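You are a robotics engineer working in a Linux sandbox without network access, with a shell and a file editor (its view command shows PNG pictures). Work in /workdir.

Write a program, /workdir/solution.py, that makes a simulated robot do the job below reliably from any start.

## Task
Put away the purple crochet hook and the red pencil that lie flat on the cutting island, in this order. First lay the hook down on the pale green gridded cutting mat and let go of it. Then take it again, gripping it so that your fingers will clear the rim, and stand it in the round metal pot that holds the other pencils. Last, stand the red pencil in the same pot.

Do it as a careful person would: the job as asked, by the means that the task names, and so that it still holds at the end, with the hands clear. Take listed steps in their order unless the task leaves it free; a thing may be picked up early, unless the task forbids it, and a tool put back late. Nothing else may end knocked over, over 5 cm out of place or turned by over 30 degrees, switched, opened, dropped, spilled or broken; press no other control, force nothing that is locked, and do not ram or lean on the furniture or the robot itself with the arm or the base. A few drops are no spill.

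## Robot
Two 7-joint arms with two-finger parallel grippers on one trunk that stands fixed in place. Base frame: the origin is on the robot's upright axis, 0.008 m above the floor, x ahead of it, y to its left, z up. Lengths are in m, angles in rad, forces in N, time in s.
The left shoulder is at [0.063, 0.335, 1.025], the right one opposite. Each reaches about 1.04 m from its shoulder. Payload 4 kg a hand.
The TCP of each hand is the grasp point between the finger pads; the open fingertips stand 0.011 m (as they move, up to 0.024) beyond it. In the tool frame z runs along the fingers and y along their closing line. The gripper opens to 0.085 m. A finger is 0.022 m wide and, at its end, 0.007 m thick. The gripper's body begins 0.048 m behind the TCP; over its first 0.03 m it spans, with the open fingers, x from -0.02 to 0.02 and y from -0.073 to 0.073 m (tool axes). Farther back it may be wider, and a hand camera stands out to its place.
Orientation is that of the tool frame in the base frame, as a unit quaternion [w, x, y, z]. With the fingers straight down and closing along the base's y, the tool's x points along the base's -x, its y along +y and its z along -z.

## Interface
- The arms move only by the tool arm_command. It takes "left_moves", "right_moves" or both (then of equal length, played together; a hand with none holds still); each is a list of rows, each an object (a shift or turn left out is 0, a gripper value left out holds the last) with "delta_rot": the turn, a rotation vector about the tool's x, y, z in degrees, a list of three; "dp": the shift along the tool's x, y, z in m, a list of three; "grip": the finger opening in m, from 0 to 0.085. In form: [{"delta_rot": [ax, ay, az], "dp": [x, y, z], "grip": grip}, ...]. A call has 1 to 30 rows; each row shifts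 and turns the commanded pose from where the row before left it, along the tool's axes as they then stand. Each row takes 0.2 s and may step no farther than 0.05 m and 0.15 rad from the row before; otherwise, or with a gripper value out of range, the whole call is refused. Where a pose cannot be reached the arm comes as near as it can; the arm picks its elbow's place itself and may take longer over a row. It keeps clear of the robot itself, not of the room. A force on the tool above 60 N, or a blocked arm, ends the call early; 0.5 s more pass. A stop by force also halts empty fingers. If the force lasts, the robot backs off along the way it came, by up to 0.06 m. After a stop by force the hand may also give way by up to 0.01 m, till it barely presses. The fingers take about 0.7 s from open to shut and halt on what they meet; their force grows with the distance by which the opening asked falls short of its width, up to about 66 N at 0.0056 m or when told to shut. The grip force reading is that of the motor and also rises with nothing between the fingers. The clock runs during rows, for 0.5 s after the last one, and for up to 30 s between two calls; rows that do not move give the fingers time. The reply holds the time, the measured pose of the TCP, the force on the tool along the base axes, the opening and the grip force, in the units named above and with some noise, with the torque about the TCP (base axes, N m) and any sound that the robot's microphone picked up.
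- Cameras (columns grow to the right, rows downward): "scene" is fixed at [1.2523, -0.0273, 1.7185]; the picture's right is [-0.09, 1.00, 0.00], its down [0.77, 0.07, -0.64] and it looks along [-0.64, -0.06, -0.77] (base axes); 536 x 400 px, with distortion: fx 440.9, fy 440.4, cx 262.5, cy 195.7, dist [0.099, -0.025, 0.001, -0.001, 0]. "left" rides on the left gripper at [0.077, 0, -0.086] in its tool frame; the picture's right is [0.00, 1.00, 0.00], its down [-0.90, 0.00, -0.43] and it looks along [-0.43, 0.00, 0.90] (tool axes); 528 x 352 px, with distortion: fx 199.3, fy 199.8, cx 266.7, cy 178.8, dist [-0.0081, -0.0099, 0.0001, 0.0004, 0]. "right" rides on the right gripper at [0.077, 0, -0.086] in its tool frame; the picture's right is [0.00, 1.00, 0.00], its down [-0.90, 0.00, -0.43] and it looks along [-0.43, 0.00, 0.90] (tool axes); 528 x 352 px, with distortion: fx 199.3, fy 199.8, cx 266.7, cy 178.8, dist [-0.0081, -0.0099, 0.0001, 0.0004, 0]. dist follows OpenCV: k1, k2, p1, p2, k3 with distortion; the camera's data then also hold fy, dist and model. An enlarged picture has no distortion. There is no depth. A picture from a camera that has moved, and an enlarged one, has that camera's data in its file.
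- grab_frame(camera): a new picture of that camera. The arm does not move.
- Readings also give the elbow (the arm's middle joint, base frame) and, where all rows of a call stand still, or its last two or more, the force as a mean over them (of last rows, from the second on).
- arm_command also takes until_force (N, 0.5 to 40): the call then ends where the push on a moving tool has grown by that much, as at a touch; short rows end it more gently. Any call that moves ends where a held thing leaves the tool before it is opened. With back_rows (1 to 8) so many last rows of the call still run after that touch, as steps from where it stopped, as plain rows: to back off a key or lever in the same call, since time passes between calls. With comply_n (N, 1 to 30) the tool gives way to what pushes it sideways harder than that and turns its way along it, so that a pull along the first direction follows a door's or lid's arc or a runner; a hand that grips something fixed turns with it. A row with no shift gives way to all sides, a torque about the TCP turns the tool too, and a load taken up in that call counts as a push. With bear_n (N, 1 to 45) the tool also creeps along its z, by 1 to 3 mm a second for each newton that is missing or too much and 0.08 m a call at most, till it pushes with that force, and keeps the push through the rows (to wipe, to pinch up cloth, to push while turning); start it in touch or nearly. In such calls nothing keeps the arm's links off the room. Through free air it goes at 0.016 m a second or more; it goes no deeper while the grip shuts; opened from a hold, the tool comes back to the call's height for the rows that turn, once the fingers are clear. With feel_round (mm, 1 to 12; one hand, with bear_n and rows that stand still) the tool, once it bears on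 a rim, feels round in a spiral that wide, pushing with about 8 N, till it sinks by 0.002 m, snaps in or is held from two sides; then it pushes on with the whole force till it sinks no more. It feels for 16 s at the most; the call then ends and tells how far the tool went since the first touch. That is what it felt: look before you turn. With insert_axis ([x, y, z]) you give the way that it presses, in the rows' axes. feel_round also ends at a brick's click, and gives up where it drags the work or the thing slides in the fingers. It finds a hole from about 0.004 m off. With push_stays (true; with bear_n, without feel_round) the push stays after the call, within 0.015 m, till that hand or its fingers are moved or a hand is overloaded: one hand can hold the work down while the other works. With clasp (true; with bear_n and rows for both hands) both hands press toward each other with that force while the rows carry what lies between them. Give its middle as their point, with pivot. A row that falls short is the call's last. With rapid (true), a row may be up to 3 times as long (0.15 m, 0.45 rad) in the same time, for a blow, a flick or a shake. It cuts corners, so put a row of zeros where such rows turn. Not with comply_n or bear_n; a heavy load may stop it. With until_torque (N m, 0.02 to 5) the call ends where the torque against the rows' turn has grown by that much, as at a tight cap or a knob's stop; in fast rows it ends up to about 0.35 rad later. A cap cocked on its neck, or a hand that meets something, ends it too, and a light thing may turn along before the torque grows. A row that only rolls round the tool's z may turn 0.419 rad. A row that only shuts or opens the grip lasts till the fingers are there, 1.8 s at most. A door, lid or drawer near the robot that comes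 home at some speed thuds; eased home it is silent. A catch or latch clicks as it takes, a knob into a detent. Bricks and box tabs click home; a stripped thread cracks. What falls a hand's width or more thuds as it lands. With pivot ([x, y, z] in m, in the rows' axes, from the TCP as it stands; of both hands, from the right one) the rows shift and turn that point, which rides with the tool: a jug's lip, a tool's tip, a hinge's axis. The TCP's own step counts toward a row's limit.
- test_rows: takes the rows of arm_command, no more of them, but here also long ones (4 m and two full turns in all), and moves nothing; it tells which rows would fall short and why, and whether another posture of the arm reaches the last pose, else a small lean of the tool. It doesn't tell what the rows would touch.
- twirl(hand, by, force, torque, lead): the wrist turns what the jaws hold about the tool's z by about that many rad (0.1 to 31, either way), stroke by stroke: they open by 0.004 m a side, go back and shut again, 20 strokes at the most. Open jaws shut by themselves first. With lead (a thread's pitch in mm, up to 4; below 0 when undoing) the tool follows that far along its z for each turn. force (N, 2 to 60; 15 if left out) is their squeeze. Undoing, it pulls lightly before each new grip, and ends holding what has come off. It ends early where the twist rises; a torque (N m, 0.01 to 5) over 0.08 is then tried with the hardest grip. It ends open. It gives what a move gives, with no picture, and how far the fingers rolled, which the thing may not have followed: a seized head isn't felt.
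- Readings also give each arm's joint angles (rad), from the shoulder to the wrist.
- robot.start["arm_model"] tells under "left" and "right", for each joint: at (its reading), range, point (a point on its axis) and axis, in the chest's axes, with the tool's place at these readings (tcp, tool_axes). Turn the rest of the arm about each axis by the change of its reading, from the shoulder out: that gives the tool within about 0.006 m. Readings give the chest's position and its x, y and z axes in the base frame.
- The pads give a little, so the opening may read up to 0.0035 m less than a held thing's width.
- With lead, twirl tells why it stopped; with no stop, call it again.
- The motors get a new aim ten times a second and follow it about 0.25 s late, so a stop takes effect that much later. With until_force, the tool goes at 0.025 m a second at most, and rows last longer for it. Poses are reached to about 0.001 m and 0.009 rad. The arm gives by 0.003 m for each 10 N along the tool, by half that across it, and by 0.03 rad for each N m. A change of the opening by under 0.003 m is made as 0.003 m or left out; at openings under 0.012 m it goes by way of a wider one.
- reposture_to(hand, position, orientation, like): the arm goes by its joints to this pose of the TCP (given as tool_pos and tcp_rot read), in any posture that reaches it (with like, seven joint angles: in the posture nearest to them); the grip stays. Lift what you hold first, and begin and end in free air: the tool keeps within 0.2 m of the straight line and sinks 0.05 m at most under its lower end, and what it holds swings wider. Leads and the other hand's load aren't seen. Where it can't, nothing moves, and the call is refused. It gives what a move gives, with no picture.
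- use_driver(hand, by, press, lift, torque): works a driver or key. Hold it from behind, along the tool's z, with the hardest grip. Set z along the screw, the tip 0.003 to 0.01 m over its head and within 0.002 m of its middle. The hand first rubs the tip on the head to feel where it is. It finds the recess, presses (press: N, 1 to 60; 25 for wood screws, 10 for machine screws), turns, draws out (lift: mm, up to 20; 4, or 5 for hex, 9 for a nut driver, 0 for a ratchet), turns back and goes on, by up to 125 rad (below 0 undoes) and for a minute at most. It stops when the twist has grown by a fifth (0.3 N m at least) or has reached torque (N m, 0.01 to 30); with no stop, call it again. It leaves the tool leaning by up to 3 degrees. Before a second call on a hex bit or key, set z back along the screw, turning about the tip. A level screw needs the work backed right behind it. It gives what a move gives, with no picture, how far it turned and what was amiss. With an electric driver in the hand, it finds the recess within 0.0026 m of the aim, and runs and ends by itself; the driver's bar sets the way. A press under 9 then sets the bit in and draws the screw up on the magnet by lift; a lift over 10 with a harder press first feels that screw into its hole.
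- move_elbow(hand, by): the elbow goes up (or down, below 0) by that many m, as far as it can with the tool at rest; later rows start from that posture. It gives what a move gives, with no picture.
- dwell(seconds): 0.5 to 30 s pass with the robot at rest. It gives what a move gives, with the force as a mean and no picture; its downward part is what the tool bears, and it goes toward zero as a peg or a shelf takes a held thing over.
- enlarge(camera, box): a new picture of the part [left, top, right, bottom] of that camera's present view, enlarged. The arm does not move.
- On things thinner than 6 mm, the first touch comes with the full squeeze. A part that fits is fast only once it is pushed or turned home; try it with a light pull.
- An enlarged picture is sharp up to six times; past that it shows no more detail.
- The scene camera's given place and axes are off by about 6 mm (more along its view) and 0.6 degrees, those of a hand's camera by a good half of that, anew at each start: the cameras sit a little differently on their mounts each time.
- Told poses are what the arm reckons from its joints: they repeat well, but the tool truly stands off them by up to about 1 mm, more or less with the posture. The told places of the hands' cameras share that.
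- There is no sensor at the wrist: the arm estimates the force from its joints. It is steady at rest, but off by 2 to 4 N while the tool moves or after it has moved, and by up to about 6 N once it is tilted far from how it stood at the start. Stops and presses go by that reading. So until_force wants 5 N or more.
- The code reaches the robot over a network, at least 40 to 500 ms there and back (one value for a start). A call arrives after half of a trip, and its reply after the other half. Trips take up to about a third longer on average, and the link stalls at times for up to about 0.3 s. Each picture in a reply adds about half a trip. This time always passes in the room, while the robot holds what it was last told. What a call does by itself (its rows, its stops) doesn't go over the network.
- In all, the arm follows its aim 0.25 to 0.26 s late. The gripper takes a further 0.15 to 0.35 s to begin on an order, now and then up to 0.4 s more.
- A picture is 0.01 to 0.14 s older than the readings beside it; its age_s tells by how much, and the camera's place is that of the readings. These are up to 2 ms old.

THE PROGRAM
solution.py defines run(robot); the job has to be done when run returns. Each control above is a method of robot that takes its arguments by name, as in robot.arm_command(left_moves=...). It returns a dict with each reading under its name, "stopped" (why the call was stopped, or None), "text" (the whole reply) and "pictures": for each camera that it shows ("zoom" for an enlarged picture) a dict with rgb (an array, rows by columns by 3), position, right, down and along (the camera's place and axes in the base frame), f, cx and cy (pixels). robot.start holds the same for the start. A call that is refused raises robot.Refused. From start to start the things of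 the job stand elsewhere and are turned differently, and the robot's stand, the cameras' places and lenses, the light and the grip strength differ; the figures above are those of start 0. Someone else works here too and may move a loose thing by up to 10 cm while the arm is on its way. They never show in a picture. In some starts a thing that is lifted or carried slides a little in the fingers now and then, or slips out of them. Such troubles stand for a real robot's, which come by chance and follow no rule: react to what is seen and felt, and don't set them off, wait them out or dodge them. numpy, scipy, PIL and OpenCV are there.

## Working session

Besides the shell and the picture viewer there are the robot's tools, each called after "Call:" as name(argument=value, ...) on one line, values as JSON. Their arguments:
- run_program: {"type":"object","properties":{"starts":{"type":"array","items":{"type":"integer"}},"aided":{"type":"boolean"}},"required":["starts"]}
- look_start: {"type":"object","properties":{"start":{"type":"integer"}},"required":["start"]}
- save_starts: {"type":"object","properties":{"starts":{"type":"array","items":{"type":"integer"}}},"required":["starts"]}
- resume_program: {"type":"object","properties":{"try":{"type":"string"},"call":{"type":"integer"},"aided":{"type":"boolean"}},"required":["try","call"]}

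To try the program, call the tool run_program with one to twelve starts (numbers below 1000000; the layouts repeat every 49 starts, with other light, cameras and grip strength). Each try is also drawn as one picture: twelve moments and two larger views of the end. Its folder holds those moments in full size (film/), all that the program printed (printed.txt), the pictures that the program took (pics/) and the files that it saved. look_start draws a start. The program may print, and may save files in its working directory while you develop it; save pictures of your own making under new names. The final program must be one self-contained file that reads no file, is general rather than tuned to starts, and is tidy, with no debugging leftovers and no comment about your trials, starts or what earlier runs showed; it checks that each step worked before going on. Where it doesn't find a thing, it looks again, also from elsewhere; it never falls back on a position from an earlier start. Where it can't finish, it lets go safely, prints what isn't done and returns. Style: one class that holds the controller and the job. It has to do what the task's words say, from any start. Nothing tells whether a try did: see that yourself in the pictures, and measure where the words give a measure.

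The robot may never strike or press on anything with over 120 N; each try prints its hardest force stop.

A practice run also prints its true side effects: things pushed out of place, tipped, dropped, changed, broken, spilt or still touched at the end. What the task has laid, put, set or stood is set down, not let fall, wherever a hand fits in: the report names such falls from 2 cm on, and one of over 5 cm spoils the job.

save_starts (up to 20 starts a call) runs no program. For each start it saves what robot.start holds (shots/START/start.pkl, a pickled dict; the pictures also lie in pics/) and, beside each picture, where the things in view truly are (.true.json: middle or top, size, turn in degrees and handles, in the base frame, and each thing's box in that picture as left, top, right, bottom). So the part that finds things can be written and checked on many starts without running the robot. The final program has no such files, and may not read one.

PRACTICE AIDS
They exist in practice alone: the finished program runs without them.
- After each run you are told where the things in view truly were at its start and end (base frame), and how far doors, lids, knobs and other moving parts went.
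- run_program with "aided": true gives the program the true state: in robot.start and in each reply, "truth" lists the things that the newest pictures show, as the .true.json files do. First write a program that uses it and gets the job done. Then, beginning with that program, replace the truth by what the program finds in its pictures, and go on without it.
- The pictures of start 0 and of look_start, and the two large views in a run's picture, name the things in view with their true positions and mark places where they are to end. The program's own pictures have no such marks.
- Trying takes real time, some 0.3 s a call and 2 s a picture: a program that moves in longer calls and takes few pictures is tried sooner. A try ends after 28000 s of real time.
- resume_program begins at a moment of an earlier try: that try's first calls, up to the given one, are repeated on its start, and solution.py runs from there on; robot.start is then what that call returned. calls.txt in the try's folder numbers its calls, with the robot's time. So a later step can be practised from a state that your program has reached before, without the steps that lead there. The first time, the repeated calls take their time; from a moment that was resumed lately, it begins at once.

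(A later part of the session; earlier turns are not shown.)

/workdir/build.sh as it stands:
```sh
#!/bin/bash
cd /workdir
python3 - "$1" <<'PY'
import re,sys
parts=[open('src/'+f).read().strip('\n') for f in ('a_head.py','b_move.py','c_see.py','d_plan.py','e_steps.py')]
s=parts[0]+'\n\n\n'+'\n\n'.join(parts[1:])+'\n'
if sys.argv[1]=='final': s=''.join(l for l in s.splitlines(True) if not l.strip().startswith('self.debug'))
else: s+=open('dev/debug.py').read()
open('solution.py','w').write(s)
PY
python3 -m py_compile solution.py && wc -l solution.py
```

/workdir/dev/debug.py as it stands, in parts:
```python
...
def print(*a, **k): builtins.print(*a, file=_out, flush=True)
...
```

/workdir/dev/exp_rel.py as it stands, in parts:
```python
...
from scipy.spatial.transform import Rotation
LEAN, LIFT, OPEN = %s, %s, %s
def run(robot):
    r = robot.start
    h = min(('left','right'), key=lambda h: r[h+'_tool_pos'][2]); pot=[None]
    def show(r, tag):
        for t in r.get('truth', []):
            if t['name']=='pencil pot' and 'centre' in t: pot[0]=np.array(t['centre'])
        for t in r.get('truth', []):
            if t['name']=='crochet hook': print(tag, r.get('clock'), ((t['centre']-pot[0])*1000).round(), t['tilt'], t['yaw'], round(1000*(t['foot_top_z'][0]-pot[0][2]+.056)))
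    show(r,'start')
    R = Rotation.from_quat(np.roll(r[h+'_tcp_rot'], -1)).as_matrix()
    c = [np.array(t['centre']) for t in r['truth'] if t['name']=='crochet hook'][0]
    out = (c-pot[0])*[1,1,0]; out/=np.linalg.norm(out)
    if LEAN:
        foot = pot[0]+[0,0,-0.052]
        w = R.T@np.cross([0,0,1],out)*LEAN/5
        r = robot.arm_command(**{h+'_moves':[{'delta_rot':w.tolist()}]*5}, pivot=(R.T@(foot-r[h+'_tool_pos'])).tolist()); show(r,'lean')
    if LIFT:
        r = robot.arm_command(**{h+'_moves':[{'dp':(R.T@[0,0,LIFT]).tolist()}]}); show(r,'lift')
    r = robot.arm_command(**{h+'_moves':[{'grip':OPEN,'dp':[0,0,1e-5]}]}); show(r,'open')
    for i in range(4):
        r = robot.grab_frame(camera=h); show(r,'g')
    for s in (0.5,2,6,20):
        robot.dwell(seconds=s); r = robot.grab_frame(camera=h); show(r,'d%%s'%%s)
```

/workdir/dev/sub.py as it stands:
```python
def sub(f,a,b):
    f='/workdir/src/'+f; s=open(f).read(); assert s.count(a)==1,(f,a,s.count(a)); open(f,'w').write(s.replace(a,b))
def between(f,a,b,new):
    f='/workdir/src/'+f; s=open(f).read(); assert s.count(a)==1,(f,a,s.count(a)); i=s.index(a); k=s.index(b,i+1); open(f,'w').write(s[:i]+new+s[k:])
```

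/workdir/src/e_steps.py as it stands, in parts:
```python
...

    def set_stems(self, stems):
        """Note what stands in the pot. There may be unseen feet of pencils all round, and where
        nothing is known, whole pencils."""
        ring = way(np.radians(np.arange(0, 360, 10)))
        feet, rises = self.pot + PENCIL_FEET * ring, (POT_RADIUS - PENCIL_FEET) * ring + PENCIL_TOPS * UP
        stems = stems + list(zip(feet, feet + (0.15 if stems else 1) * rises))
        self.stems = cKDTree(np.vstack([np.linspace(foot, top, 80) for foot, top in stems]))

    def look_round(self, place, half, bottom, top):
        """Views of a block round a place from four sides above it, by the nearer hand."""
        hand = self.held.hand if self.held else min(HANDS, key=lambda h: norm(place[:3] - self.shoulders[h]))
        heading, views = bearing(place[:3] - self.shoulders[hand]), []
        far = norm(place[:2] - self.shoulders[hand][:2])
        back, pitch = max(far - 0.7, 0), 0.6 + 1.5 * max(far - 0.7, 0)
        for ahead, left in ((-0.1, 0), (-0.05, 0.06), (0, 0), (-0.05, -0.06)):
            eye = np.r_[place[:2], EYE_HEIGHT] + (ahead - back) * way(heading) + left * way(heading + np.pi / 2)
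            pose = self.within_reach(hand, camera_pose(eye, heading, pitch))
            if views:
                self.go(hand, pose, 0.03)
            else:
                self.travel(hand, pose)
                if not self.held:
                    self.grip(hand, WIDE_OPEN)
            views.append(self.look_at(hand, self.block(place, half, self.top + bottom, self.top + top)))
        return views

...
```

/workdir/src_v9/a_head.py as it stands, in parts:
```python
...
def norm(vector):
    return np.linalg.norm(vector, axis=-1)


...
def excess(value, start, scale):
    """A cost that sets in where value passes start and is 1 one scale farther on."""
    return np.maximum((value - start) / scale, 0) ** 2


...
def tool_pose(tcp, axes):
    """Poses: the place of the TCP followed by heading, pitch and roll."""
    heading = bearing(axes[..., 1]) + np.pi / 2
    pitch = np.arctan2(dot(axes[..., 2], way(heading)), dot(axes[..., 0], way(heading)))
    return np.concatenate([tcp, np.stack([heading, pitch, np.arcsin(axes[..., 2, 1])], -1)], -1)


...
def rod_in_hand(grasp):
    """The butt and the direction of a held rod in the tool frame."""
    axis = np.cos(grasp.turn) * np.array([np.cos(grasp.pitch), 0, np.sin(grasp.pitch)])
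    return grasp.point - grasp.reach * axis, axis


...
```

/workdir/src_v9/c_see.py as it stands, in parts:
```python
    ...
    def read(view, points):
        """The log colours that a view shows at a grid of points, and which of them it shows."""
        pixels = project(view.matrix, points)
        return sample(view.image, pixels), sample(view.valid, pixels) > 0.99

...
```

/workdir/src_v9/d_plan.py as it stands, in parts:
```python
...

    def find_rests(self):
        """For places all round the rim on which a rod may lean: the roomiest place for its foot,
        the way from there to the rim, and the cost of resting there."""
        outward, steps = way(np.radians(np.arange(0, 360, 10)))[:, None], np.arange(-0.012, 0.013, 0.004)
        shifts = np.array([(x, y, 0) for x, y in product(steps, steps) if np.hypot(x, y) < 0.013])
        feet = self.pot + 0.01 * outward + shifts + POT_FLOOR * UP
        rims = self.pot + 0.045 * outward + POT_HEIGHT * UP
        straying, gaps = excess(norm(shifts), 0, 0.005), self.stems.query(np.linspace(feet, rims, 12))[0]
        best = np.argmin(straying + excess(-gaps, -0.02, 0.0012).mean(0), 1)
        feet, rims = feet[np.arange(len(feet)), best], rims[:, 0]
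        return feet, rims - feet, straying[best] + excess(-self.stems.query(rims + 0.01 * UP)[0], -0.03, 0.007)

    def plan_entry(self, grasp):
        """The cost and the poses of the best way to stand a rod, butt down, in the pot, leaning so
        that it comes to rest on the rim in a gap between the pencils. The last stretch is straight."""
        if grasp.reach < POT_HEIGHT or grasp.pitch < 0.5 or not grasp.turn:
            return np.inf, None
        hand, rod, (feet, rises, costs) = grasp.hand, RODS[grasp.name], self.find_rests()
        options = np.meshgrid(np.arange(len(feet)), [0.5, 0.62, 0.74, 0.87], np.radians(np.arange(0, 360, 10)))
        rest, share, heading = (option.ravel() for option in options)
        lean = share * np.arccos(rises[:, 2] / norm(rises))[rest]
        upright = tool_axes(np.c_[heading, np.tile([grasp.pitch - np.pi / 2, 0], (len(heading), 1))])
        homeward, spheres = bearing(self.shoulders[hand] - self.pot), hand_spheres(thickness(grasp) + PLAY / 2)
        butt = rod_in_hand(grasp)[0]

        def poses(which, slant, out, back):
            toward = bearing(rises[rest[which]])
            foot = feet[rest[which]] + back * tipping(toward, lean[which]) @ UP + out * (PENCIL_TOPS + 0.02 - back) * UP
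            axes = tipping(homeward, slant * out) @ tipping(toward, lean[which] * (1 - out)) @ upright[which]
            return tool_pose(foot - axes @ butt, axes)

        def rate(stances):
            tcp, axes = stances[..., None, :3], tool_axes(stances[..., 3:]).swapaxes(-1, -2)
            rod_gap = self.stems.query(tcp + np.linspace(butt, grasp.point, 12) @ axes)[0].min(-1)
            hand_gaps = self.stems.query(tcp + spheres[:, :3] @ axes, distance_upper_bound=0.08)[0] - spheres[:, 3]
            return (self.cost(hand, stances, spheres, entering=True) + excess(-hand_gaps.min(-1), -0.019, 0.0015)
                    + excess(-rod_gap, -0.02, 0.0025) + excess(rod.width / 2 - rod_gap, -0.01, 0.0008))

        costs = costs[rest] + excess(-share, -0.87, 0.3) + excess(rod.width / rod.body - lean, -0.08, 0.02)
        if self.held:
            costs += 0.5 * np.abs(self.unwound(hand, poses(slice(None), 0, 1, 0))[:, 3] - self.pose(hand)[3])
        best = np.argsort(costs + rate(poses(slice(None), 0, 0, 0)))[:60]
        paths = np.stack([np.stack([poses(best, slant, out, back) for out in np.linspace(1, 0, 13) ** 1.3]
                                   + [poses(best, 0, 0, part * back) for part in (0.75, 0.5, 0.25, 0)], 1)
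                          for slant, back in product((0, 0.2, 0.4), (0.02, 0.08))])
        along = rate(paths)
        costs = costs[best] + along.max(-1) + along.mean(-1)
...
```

```bash
cd /workdir && ./build.sh && cat /tmp/ev.sh; cat $(grep -o 'dev/t[0-9]*.py' /tmp/ev.sh | head -1); ls /tmp/insp | wc -l; cat /tmp/o2 | cut -c1-150 | head -30
```

```text
1466 solution.py
export OMP_NUM_THREADS=1 OPENBLAS_NUM_THREADS=1; cd /workdir; (V=1 N=1 python3 dev/t26.py /tmp/snap/*_pencil.pkl > /tmp/o1 &  V=1 N=1 python3 dev/t26.py /tmp/snap/*_hook.pkl > /tmp/o2; wait)
# entry plans on snapshots, with true clearances
import pickle,sys,glob,os,time,numpy as np
exec(''.join(open('src/'+f).read()+'\n' for f in ('a_head.py','b_move.py','c_see.py','d_plan.py','e_steps.py')))
np.set_printoptions(precision=2,suppress=True,linewidth=200)
class R: pass
def true_stems(start):
    t=[t for t in start['truth'] if t['name']=='pencil pot' and 'centre' in t][0]; pot=np.array(t['centre'])-.06*UP; yaw=np.radians(t['yaw']); S=[]
    for az,r,z,L,tilt,d in ((208,38.5,84,160,8.4,208),(256,38.6,88,168,8.6,256),(151,40,96,184,8.4,151),(103,39.6,92,176,8.6,103),(-14,36.7,90,176,14,23),(19,36.4,87,168,13,-17)):
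        c=pot+r/1e3*way(yaw+np.radians(az))+z/1e3*UP; u=np.sin(np.radians(tilt))*way(yaw+np.radians(d))+np.cos(np.radians(tilt))*UP
        S.append(c+np.linspace(-.5,.5,90)[:,None]*L/1e3*u)
    return pot,yaw,S
def load(f):
    start,keep=pickle.load(open(f,'rb')); r=R(); r.start=start; j=Job(r); j.__dict__.update(keep); j.missed=[]; return start,j
if __name__=='__main__':
  for f in sys.argv[1:]:
    start,j=load(f); name=f[:-4].split('_')[-1]; j.map_gaps(name); pens=[]
    for n in range(1+(name=='pencil')):
        views,p,truth=pickle.load(open('/tmp/insp/%s_%d.pkl'%('_'.join(f[10:].split('_')[:2]),n),'rb')); views=[View(a.astype(np.float32),b.astype(np.float32),m) for a,b,m in views]; pens+=j.find_pencils(views)+j.find_shafts(views)
    pot,yaw,S=true_stems(truth); j.set_stems(pens+[(p[0],p[-1]) for p in j.stems.data.reshape(-1,80,3) if name=='pencil' and abs(norm(p[-1]-p[0])-.146)<.0001])
    pts=j.stems.data.reshape(-1,80,3); T=cKDTree(np.vstack(S+[p for p in pts if name=='pencil' and abs(norm(p[-1]-p[0])-.146)<.0001]))
    t0=time.time(); res=sorted([(*j.plan_entry(g),g) for g in j.grasps(name)],key=lambda x:x[0])
    print(f[10:13],f[19:-4].ljust(10),len(pts),end='')
    for c,p,g in res[:int(os.environ.get('N',4))]:
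        if c>90: break
        sp=j.spheres(thickness(g)+PLAY/2); ax=tool_axes(p[:,3:]); C=p[:,None,:3]+sp[:,:3]@ax.transpose(0,2,1)
        rim=(np.hypot(norm(C[...,:2]-j.pot[:2])-POT_RADIUS,np.maximum(C[...,2]-j.top-POT_HEIGHT,0))-sp[:,3]); k=np.unravel_index(rim.argmin(),rim.shape); rim=rim.min()
        st=(j.stems.query(C)[0]-.0045-sp[:,3]).min(); tr=(T.query(C)[0]-.0045-sp[:,3]).min(); up=ax[-1]@rod_in_hand(g)[1]
        rod=T.query(p[:,None,:3]+np.linspace(rod_in_hand(g)[0],g.point,30)@ax.transpose(0,2,1))[0].min()-.0045-RODS[name].width/2
        print(' | %s%d c%4.1f rim%2.0f st%2.0f/%2.0f rod%2.0f az%4d'%(g.hand[0],round(np.degrees(g.pitch)),c,rim*1000,st*1000,tr*1000,rod*1000,np.degrees(wrap(bearing(up)-yaw))),end='')
        if os.environ.get('V'): print(' lean %.2f'%np.arccos(up[2]),'foot %2.0f'%(1000*norm((p[-1,:3]+ax[-1]@rod_in_hand(g)[0]-j.pot)[:2])),end='')
    print(' %.1fs'%(time.time()-t0))
141
026 120_hook   48 | r60 c23.7 rim 6 st10/12 rod 8 az -45 lean 0.23 foot  5 4.4s
026 53_hook    49 | l60 c23.4 rim 6 st10/11 rod11 az -48 lean 0.23 foot  4 4.6s
026 54_hook    48 | l60 c16.2 rim 5 st14/11 rod10 az -48 lean 0.23 foot  5 4.8s
026 57_hook    47 | l60 c13.4 rim27 st12/11 rod12 az -27 lean 0.20 foot  6 4.6s
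026 60_hook    47 | r50 c25.6 rim26 st 8/10 rod 9 az  76 lean 0.18 foot  3 4.7s
026 61_hook    47 | l60 c19.2 rim11 st10/ 9 rod11 az -41 lean 0.19 foot  4 4.6s
026 62_hook    49 | l60 c16.6 rim 5 st12/13 rod 6 az -56 lean 0.22 foot  3 4.8s
026 63_hook    48 | l50 c23.0 rim25 st 9/12 rod 9 az -42 lean 0.18 foot  5 4.7s
026 64_hook    47 | l60 c18.9 rim 6 st11/ 8 rod 7 az  53 lean 0.22 foot  3 4.5s
026 65_hook    48 | l60 c16.1 rim27 st11/13 rod 8 az -28 lean 0.19 foot  8 4.7s
026 68_hook    48 | r60 c11.9 rim26 st11/ 9 rod10 az -41 lean 0.18 foot  5 4.8s
026 71_hook    48 | r60 c34.5 rim26 st 8/ 8 rod13 az 129 lean 0.18 foot  1 4.4s
029 61_hook    47 | l60 c20.0 rim11 st10/ 9 rod11 az -41 lean 0.19 foot  4 4.6s
029 66_hook    47 | r60 c17.2 rim 5 st10/ 6 rod10 az  54 lean 0.22 foot  2 4.6s
029 67_hook    48 | l60 c22.2 rim 6 st10/ 9 rod11 az -49 lean 0.23 foot  5 4.4s
029 69_hook    48 | l60 c23.4 rim 6 st10/12 rod10 az -46 lean 0.23 foot  4 4.5s
029 70_hook    47 | l60 c12.4 rim27 st12/ 9 rod10 az -27 lean 0.20 foot  6 4.5s
029 72_hook    48 | l60 c21.1 rim 6 st10/12 rod11 az -48 lean 0.23 foot  4 4.4s
029 73_hook    48 | l60 c22.6 rim 5 st11/12 rod10 az -51 lean 0.23 foot  5 4.3s
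029 74_hook    48 | l60 c17.8 rim27 st11/13 rod 9 az -23 lean 0.20 foot  6 4.6s
029 75_hook    48 | l60 c24.9 rim 6 st10/12 rod10 az -48 lean 0.23 foot  4 4.3s
029 76_hook    47 | r50 c16.2 rim25 st10/ 8 rod10 az  54 lean 0.18 foot  3 4.5s
029 77_hook    47 | l60 c18.0 rim 6 st11/11 rod 9 az -48 lean 0.23 foot  4 4.3s
029 78_hook    48 | l60 c21.0 rim 5 st12/11 rod11 az -59 lean 0.22 foot  3 4.5s
031 105_hook   48 | r60 c18.2 rim27 st12/12 rod11 az -21 lean 0.20 foot  5 4.6s
031 108_hook   47 | l60 c20.2 rim 6 st10/ 9 rod 9 az  52 lean 0.22 foot  4 4.3s
031 109_hook   48 | l60 c26.5 rim27 st10/ 9 rod 8 az 137 lean 0.19 foot  4 4.6s
031 98_hook    48 | l60 c17.5 rim 6 st12/12 rod10 az -49 lean 0.23 foot  4 4.5s
032 109_hook   48 | l60 c25.3 rim27 st10/ 9 rod 8 az 137 lean 0.19 foot  4 4.6s
033 122_hook   49 | l60 c22.6 rim 5 st11/11 rod 9 az  60 lean 0.22 foot  3 4.6s
```

```bash
cd /workdir && python3 - <<'EOF'
s=open('dev/exp_rel.py').read()
s=s.replace("LEAN, LIFT, OPEN = %s, %s, %s","LEAN, LIFT, OPEN, SHIFT = %s, %s, %s, %s")
s=s.replace("    if LEAN:\n","""    if SHIFT:
        r = robot.arm_command(**{h+'_moves':[{'dp':(R.T@[0,0,0.0015]).tolist()}]+[{'dp':(R.T@np.array(SHIFT)/4).tolist()}]*4}); show(r,'shift')
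    if LEAN:
""")
open('dev/exp_rel.py','w').write(s)
open('solution.py','w').write(s%(0,0,0.014,[-0.013,-0.007,0]))
EOF
```

```text
(no output)
```

Call:
resume_program(try="036_start158", call=73, aided=true)

```text
start 158: the program ran to its end; ended at 170 s after 14 calls; force stops 0; side effects: none; picture: runs/041_start158/film.png
truly, at the start (base frame, m): crochet hook middle [0.72, -0.149, 0.932], turned 4.0 degrees; cutting mat top [0.927, 0.029, 0.929], turned -88.0 degrees; pencil middle [0.544, -0.12, 0.93], turned -92.0 degrees; pencil middle [0.47, -0.027, 1.01], turned -93.0 degrees; pencil middle [0.507, -0.028, 1.022], turned -93.0 degrees; pencil middle [0.449, -0.051, 1.014], turned -93.0 degrees; pencil middle [0.525, -0.055, 1.018], turned -93.0 degrees; pencil pot middle [0.486, -0.061, 0.986], turned -93.0 degrees; pencil middle [0.475, -0.096, 1.016], turned -93.0 degrees; pencil middle [0.496, -0.097, 1.013], turned -94.0 degrees; pattern portfolio middle [0.587, 0.236, 0.962], turned -78.0 degrees; pattern portfolio middle [0.587, 0.245, 0.97], turned -90.0 degrees; pattern portfolio middle [0.584, 0.237, 0.951], turned -89.0 degrees; pattern portfolio middle [0.589, 0.227, 0.932], turned -86.0 degrees; pattern portfolio middle [0.596, 0.242, 0.941], turned -78.0 degrees; thread catcher middle [0.361, -0.177, 0.797], turned -93.0 degrees
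truly, at the end (base frame, m): crochet hook middle [0.458, -0.078, 1.003], turned 145.0 degrees; cutting mat top [0.927, 0.029, 0.929], turned -88.0 degrees; pencil middle [0.544, -0.12, 0.93], turned -92.0 degrees; pencil middle [0.475, -0.097, 1.016], turned -93.0 degrees; pencil middle [0.449, -0.051, 1.014], turned -93.0 degrees; pencil middle [0.497, -0.097, 1.013], turned -94.0 degrees; pencil middle [0.47, -0.027, 1.01], turned -93.0 degrees; pencil middle [0.507, -0.028, 1.022], turned -93.0 degrees; pencil middle [0.525, -0.055, 1.018], turned -93.0 degrees; pencil pot middle [0.487, -0.061, 0.986], turned -93.0 degrees; thread catcher middle [0.361, -0.177, 0.797], turned -93.0 degrees; pin box middle [0.599, -0.227, 0.956], turned 87.0 degrees; pattern portfolio middle [0.587, 0.236, 0.962], turned -78.0 degrees; pattern portfolio middle [0.589, 0.227, 0.932], turned -86.0 degrees; pattern portfolio middle [0.584, 0.237, 0.951], turned -89.0 degrees; pattern portfolio middle [0.587, 0.245, 0.97], turned -90.0 degrees
start 135.5 [-15. -11.  17.] 77 140.0 0
shift 137.1 [-27. -18.  18.] 77 140.0 2
open 138.2 [-29. -17.  17.] 77 145.0 0
g None [-29. -17.  17.] 77 145.0 0
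g None [-29. -17.  17.] 77 145.0 0
g None [-29. -17.  17.] 77 145.0 0
g None [-29. -17.  17.] 77 145.0 0
d0.5 None [-29. -17.  17.] 77 145.0 0
d2 None [-29. -17.  17.] 77 145.0 0
d6 None [-29. -17.  17.] 77 145.0 0
d20 None [-29. -17.  17.] 77 145.0 0
```

```bash
cd /workdir && cp /tmp/o1 /tmp/o1_old && cp /tmp/o2 /tmp/o2_old && cat > dev/evsum.py <<'EOF'
import re,sys,numpy as np
for f in sys.argv[1:]:
    R=[re.search(r'c *([\d.]+) rim *(-?\d+) st *(-?\d+)/ *(-?\d+) rod *(-?\d+) az *(-?\d+) lean ([\d.]+) foot *(\d+)',l) for l in open(f)]
    A=np.array([[float(x) for x in m.groups()] for m in R if m])
    print(f,len(A),'of',len(R))
    for n,i in (('cost',0),('rim',1),('hand true',3),('rod true',4),('lean',6),('foot',7)): print('   %-10s'%n,np.percentile(A[:,i],[0,10,50,90,100]).round(2))
EOF
cat > /tmp/e2.py <<'EOF'
import sys; sys.path.insert(0,'/workdir/dev')
from sub import *
between('e_steps.py','    def set_stems','    def look_round','''    def set_stems(self, stems):
        """Note what stands in the pot. Where nothing is known, there may be pencils all round."""
        ring = way(np.radians(np.arange(0, 360, 10)))
        stems = stems or zip(self.pot + PENCIL_FEET * ring, self.pot + POT_RADIUS * ring + PENCIL_TOPS * UP)
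        self.stems = cKDTree(np.vstack([np.linspace(foot, top, 80) for foot, top in stems]))

''')
between('d_plan.py','    def find_rests','    def plan_entry','''    def find_rests(self):
        """For places all round the rim on which a rod may lean: a place for its foot that is roomy and
        keeps it too steep to skid, the way from there to the rim, and the cost of resting there."""
        steps = np.arange(-0.016, 0.017, 0.002)
        feet = self.pot + np.array([(x, y, POT_FLOOR) for x, y in product(steps, steps) if np.hypot(x, y) < 0.0165])
        rims = self.pot + 0.045 * way(np.radians(np.arange(0, 360, 10))) + POT_HEIGHT * UP
        skidding = excess(norm((rims[:, None] - feet)[..., :2]), 0.029, 0.002)
        gaps = self.stems.query(np.linspace(feet, rims[:, None], 12))[0]
        best = np.argmin(skidding + excess(-gaps, -0.016, 0.0012).mean(0), 1)
        crowding = excess(-self.stems.query(rims + 0.01 * UP)[0], -0.03, 0.007)
        return feet[best], rims - feet[best], skidding[np.arange(len(rims)), best] + crowding

''')
sub('d_plan.py','''            rod_gap = self.stems.query(tcp + np.linspace(butt, grasp.point, 12) @ axes)[0].min(-1)
''','''            rod_gap = np.min(self.stems.query(tcp + shaft @ axes)[0] + np.linspace(0.005, 0, len(shaft)), -1)
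''')
sub('d_plan.py','''        butt = rod_in_hand(grasp)[0]

        def poses''','''        shaft = np.linspace(rod_in_hand(grasp)[0], grasp.point, 12)

        def poses''')
sub('d_plan.py','tool_pose(foot - axes @ butt, axes)','tool_pose(foot - axes @ shaft[0], axes)')
sub('d_plan.py','[0.5, 0.62, 0.74, 0.87]','[0.5, 0.65, 0.8, 0.92]')
sub('d_plan.py','excess(-share, -0.87, 0.3)','excess(-share, -0.92, 0.25)')
EOF
python3 /tmp/e2.py && bash /tmp/ev.sh && python3 dev/evsum.py /tmp/o2_old /tmp/o2 /tmp/o1_old /tmp/o1
```

```text
/tmp/o2_old 33 of 33
   cost       [11.9  13.94 20.   25.22 34.5 ]
   rim        [ 5.  5.  6. 27. 27.]
   hand true  [ 6.   8.2 11.  12.  13. ]
   rod true   [ 6.  8. 10. 11. 13.]
   lean       [0.18 0.18 0.22 0.23 0.23]
   foot       [1. 3. 4. 6. 8.]
/tmp/o2 33 of 33
   cost       [12.6  13.3  17.7  21.38 44.7 ]
   rim        [ 5.  5.  6.  7. 22.]
   hand true  [ 8.  11.4 14.  16.8 21. ]
   rod true   [-5. -2.  1.  2.  3.]
   lean       [0.14 0.22 0.23 0.24 0.25]
   foot       [14. 15. 16. 16. 16.]
/tmp/o1_old 33 of 33
   cost       [ 8.5  11.28 16.3  33.36 52.5 ]
   rim        [ 6.   6.2  7.  29.6 31. ]
   hand true  [10. 11. 15. 18. 21.]
   rod true   [ 3.  4.  6. 10. 12.]
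   lean       [0.17 0.19 0.3  0.31 0.34]
   foot       [ 1.  3.  6.  8. 10.]
/tmp/o1 33 of 33
   cost       [ 4.1   4.82  7.2  28.2  56.8 ]
   rim        [ 9. 10. 11. 12. 28.]
   hand true  [ 5.   8.2 16.  19.8 22. ]
   rod true   [-2.  -0.8  3.   4.   6. ]
   lean       [0.13 0.22 0.23 0.24 0.25]
   foot       [14. 15. 16. 16. 16.]
```

```bash
cd /workdir && paste -d'\n' <(cut -c1-76 /tmp/o1) | sort -t c -k3 | awk '{print}' | sort -k5 | cut -c1-80; sort -k5 /tmp/o2 | cut -c1-76 | grep -E "rod-|c[2-9]"
```

```text
026 63_pencil  25 | l50 c32.2 rim 9 st 9/ 7 rod 4 az  36 lean 0.25 foot 16 3
031 108_pencil 23 | l60 c 4.1 rim12 st20/19 rod 0 az  52 lean 0.22 foot 16 3
029 69_pencil  26 | l60 c 4.6 rim11 st14/13 rod-1 az  43 lean 0.23 foot 16 3
029 78_pencil  27 | l60 c 4.9 rim11 st16/15 rod 4 az  50 lean 0.23 foot 16 4
031 98_pencil  25 | l60 c 5.7 rim11 st16/18 rod 1 az  47 lean 0.23 foot 16 3
026 54_pencil  24 | l60 c 6.1 rim11 st14/16 rod 2 az -58 lean 0.23 foot 16 3
029 77_pencil  25 | l60 c 6.4 rim11 st15/15 rod 2 az  60 lean 0.23 foot 16 3
029 67_pencil  26 | l60 c 6.4 rim11 st16/16 rod 3 az  60 lean 0.20 foot 15 3
029 72_pencil  26 | l60 c 6.7 rim11 st17/17 rod 4 az  45 lean 0.24 foot 16 4
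026 62_pencil  26 | l60 c 6.9 rim11 st18/20 rod 2 az -46 lean 0.24 foot 16 3
033 125_pencil 25 | l60 c 7.2 rim11 st17/22 rod 3 az -40 lean 0.24 foot 16 3
029 75_pencil  27 | l60 c 7.8 rim11 st19/18 rod 3 az  45 lean 0.24 foot 16 4
026 53_pencil  26 | l60 c 8.1 rim10 st14/14 rod 4 az  60 lean 0.23 foot 16 3
026 65_pencil  25 | l60 c 8.1 rim11 st17/18 rod 2 az -49 lean 0.23 foot 16 3
029 76_pencil  26 | l60 c 8.5 rim10 st15/18 rod 2 az -60 lean 0.23 foot 15 4
031 105_pencil 27 | l60 c 9.3 rim11 st11/14 rod 3 az  47 lean 0.24 foot 15 4
026 64_pencil  25 | l60 c10.0 rim11 st14/22 rod 3 az -39 lean 0.24 foot 16 3
029 66_pencil  24 | l60 c10.5 rim11 st13/21 rod 2 az -48 lean 0.24 foot 15 3
026 61_pencil  23 | r60 c 4.8 rim11 st15/16 rod-0 az  63 lean 0.22 foot 16 3
029 61_pencil  23 | r60 c 4.8 rim11 st15/16 rod-0 az  63 lean 0.22 foot 16 3
033 158_pencil 24 | r60 c 5.0 rim11 st14/15 rod-0 az  62 lean 0.22 foot 16 3
026 60_pencil  23 | r60 c 5.2 rim11 st12/15 rod-1 az  62 lean 0.22 foot 16 3
029 73_pencil  26 | r60 c 6.3 rim11 st14/13 rod 3 az  53 lean 0.23 foot 16 3
033 122_pencil 27 | r60 c 6.3 rim11 st14/14 rod 3 az  53 lean 0.23 foot 16 3
029 70_pencil  24 | r60 c 6.9 rim12 st13/16 rod-1 az  85 lean 0.24 foot 16 3
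026 68_pencil  26 | r60 c 7.8 rim11 st14/18 rod 3 az -62 lean 0.23 foot 16 4
032 109_pencil 25 | r60 c 8.8 rim10 st13/17 rod 3 az  54 lean 0.23 foot 16 3
031 109_pencil 25 | r60 c 8.8 rim12 st15/17 rod 2 az  69 lean 0.22 foot 16 3
029 74_pencil  25 | r60 c 9.4 rim10 st14/16 rod 4 az  67 lean 0.24 foot 15 3
026 57_pencil  24 | r60 c12.2 rim11 st14/18 rod-2 az  70 lean 0.23 foot 16 3
026 120_pencil 25 | r60 c53.0 rim28 st 6/ 6 rod 6 az 130 lean 0.13 foot 15 3
033 169_pencil 28 | r60 c53.2 rim12 st 5/ 5 rod 5 az 178 lean 0.23 foot 16 3
026 71_pencil  25 | r60 c56.8 rim11 st 5/ 6 rod 5 az-179 lean 0.24 foot 14 3
026 63_hook    12 | l50 c44.7 rim22 st 8/10 rod 1 az -36 lean 0.14 foot 15 2
026 64_hook    11 | l60 c12.9 rim 6 st14/14 rod-1 az  77 lean 0.22 foot 16 2
031 108_hook   11 | l60 c13.4 rim 7 st13/11 rod-1 az  83 lean 0.23 foot 16 2
029 77_hook    11 | l60 c15.7 rim 5 st17/17 rod-5 az  56 lean 0.22 foot 16 2
029 69_hook    12 | l60 c18.0 rim 5 st14/11 rod-3 az  43 lean 0.23 foot 16 2
026 62_hook    13 | l60 c20.0 rim 6 st12/13 rod 0 az  68 lean 0.22 foot 16 3
029 72_hook    12 | l60 c20.3 rim 5 st14/15 rod 1 az -54 lean 0.23 foot 16 2
033 125_hook   12 | l60 c20.9 rim 5 st15/21 rod 2 az -40 lean 0.24 foot 16 2
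031 105_hook   12 | l60 c21.6 rim 5 st15/14 rod 1 az  33 lean 0.25 foot 15 2
026 60_hook    11 | r60 c12.6 rim 7 st15/16 rod-3 az  78 lean 0.23 foot 16 2
033 158_hook   11 | r60 c12.8 rim 7 st14/15 rod-2 az  78 lean 0.23 foot 16 2
026 61_hook    11 | r60 c13.3 rim 7 st13/13 rod-1 az  79 lean 0.23 foot 16 2
029 61_hook    11 | r60 c13.3 rim 7 st13/13 rod-1 az  79 lean 0.23 foot 16 2
029 76_hook    11 | r60 c16.2 rim 5 st15/17 rod-2 az  71 lean 0.23 foot 16 2
031 98_hook    12 | r60 c18.9 rim 5 st16/18 rod-1 az  47 lean 0.23 foot 16 2
026 71_hook    12 | r60 c21.5 rim 5 st12/13 rod 2 az -41 lean 0.24 foot 16 2
026 120_hook   12 | r60 c26.2 rim 5 st13/15 rod 2 az -55 lean 0.24 foot 14 2
```

```bash
cd /workdir && ./build.sh && cat dev/sum.sh
```

```text
1464 solution.py
#!/bin/bash
for d in runs/$1_*; do echo "== $d $(grep -c choose_grasp $d/dbg.txt) picks, $(grep END $d/dbg.txt | cut -c1-70) $(grep measure_hold $d/dbg.txt | cut -d' ' -f4- | tr -s ' ' | sed 's/true swing/~/' | tr '\n' ';')"; grep '!!\|MOVED\|Traceback\|Error\|Not done\|untangle' $d/dbg.txt | grep -v "MOVED fabric"| sed 's/; the commanded.*//; s/(np.float.*//' | cut -c1-${2:-170} | head -14; grep FINAL $d/dbg.txt | tail -2 | tr '\n' ' '; echo; done
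python3 dev/potmove.py runs/$1_* | awk 'NF>1'
grep -h "touch.*dz" runs/$1_*/dbg.txt | sed 's/.*touch \(.\).*dz/\1/' | tr '\n' ' '; echo
for d in runs/$1_*; do grep feel_top $d/dbg.txt | tail -1 | cut -d' ' -f4- | tr -s ' ' | tr '\n' ' '; grep -B1 "touch.*dz" $d/dbg.txt | grep check_hold | awk '{printf "%s%s ", substr($4,1,1),$9}'; echo -n "| "; done
```

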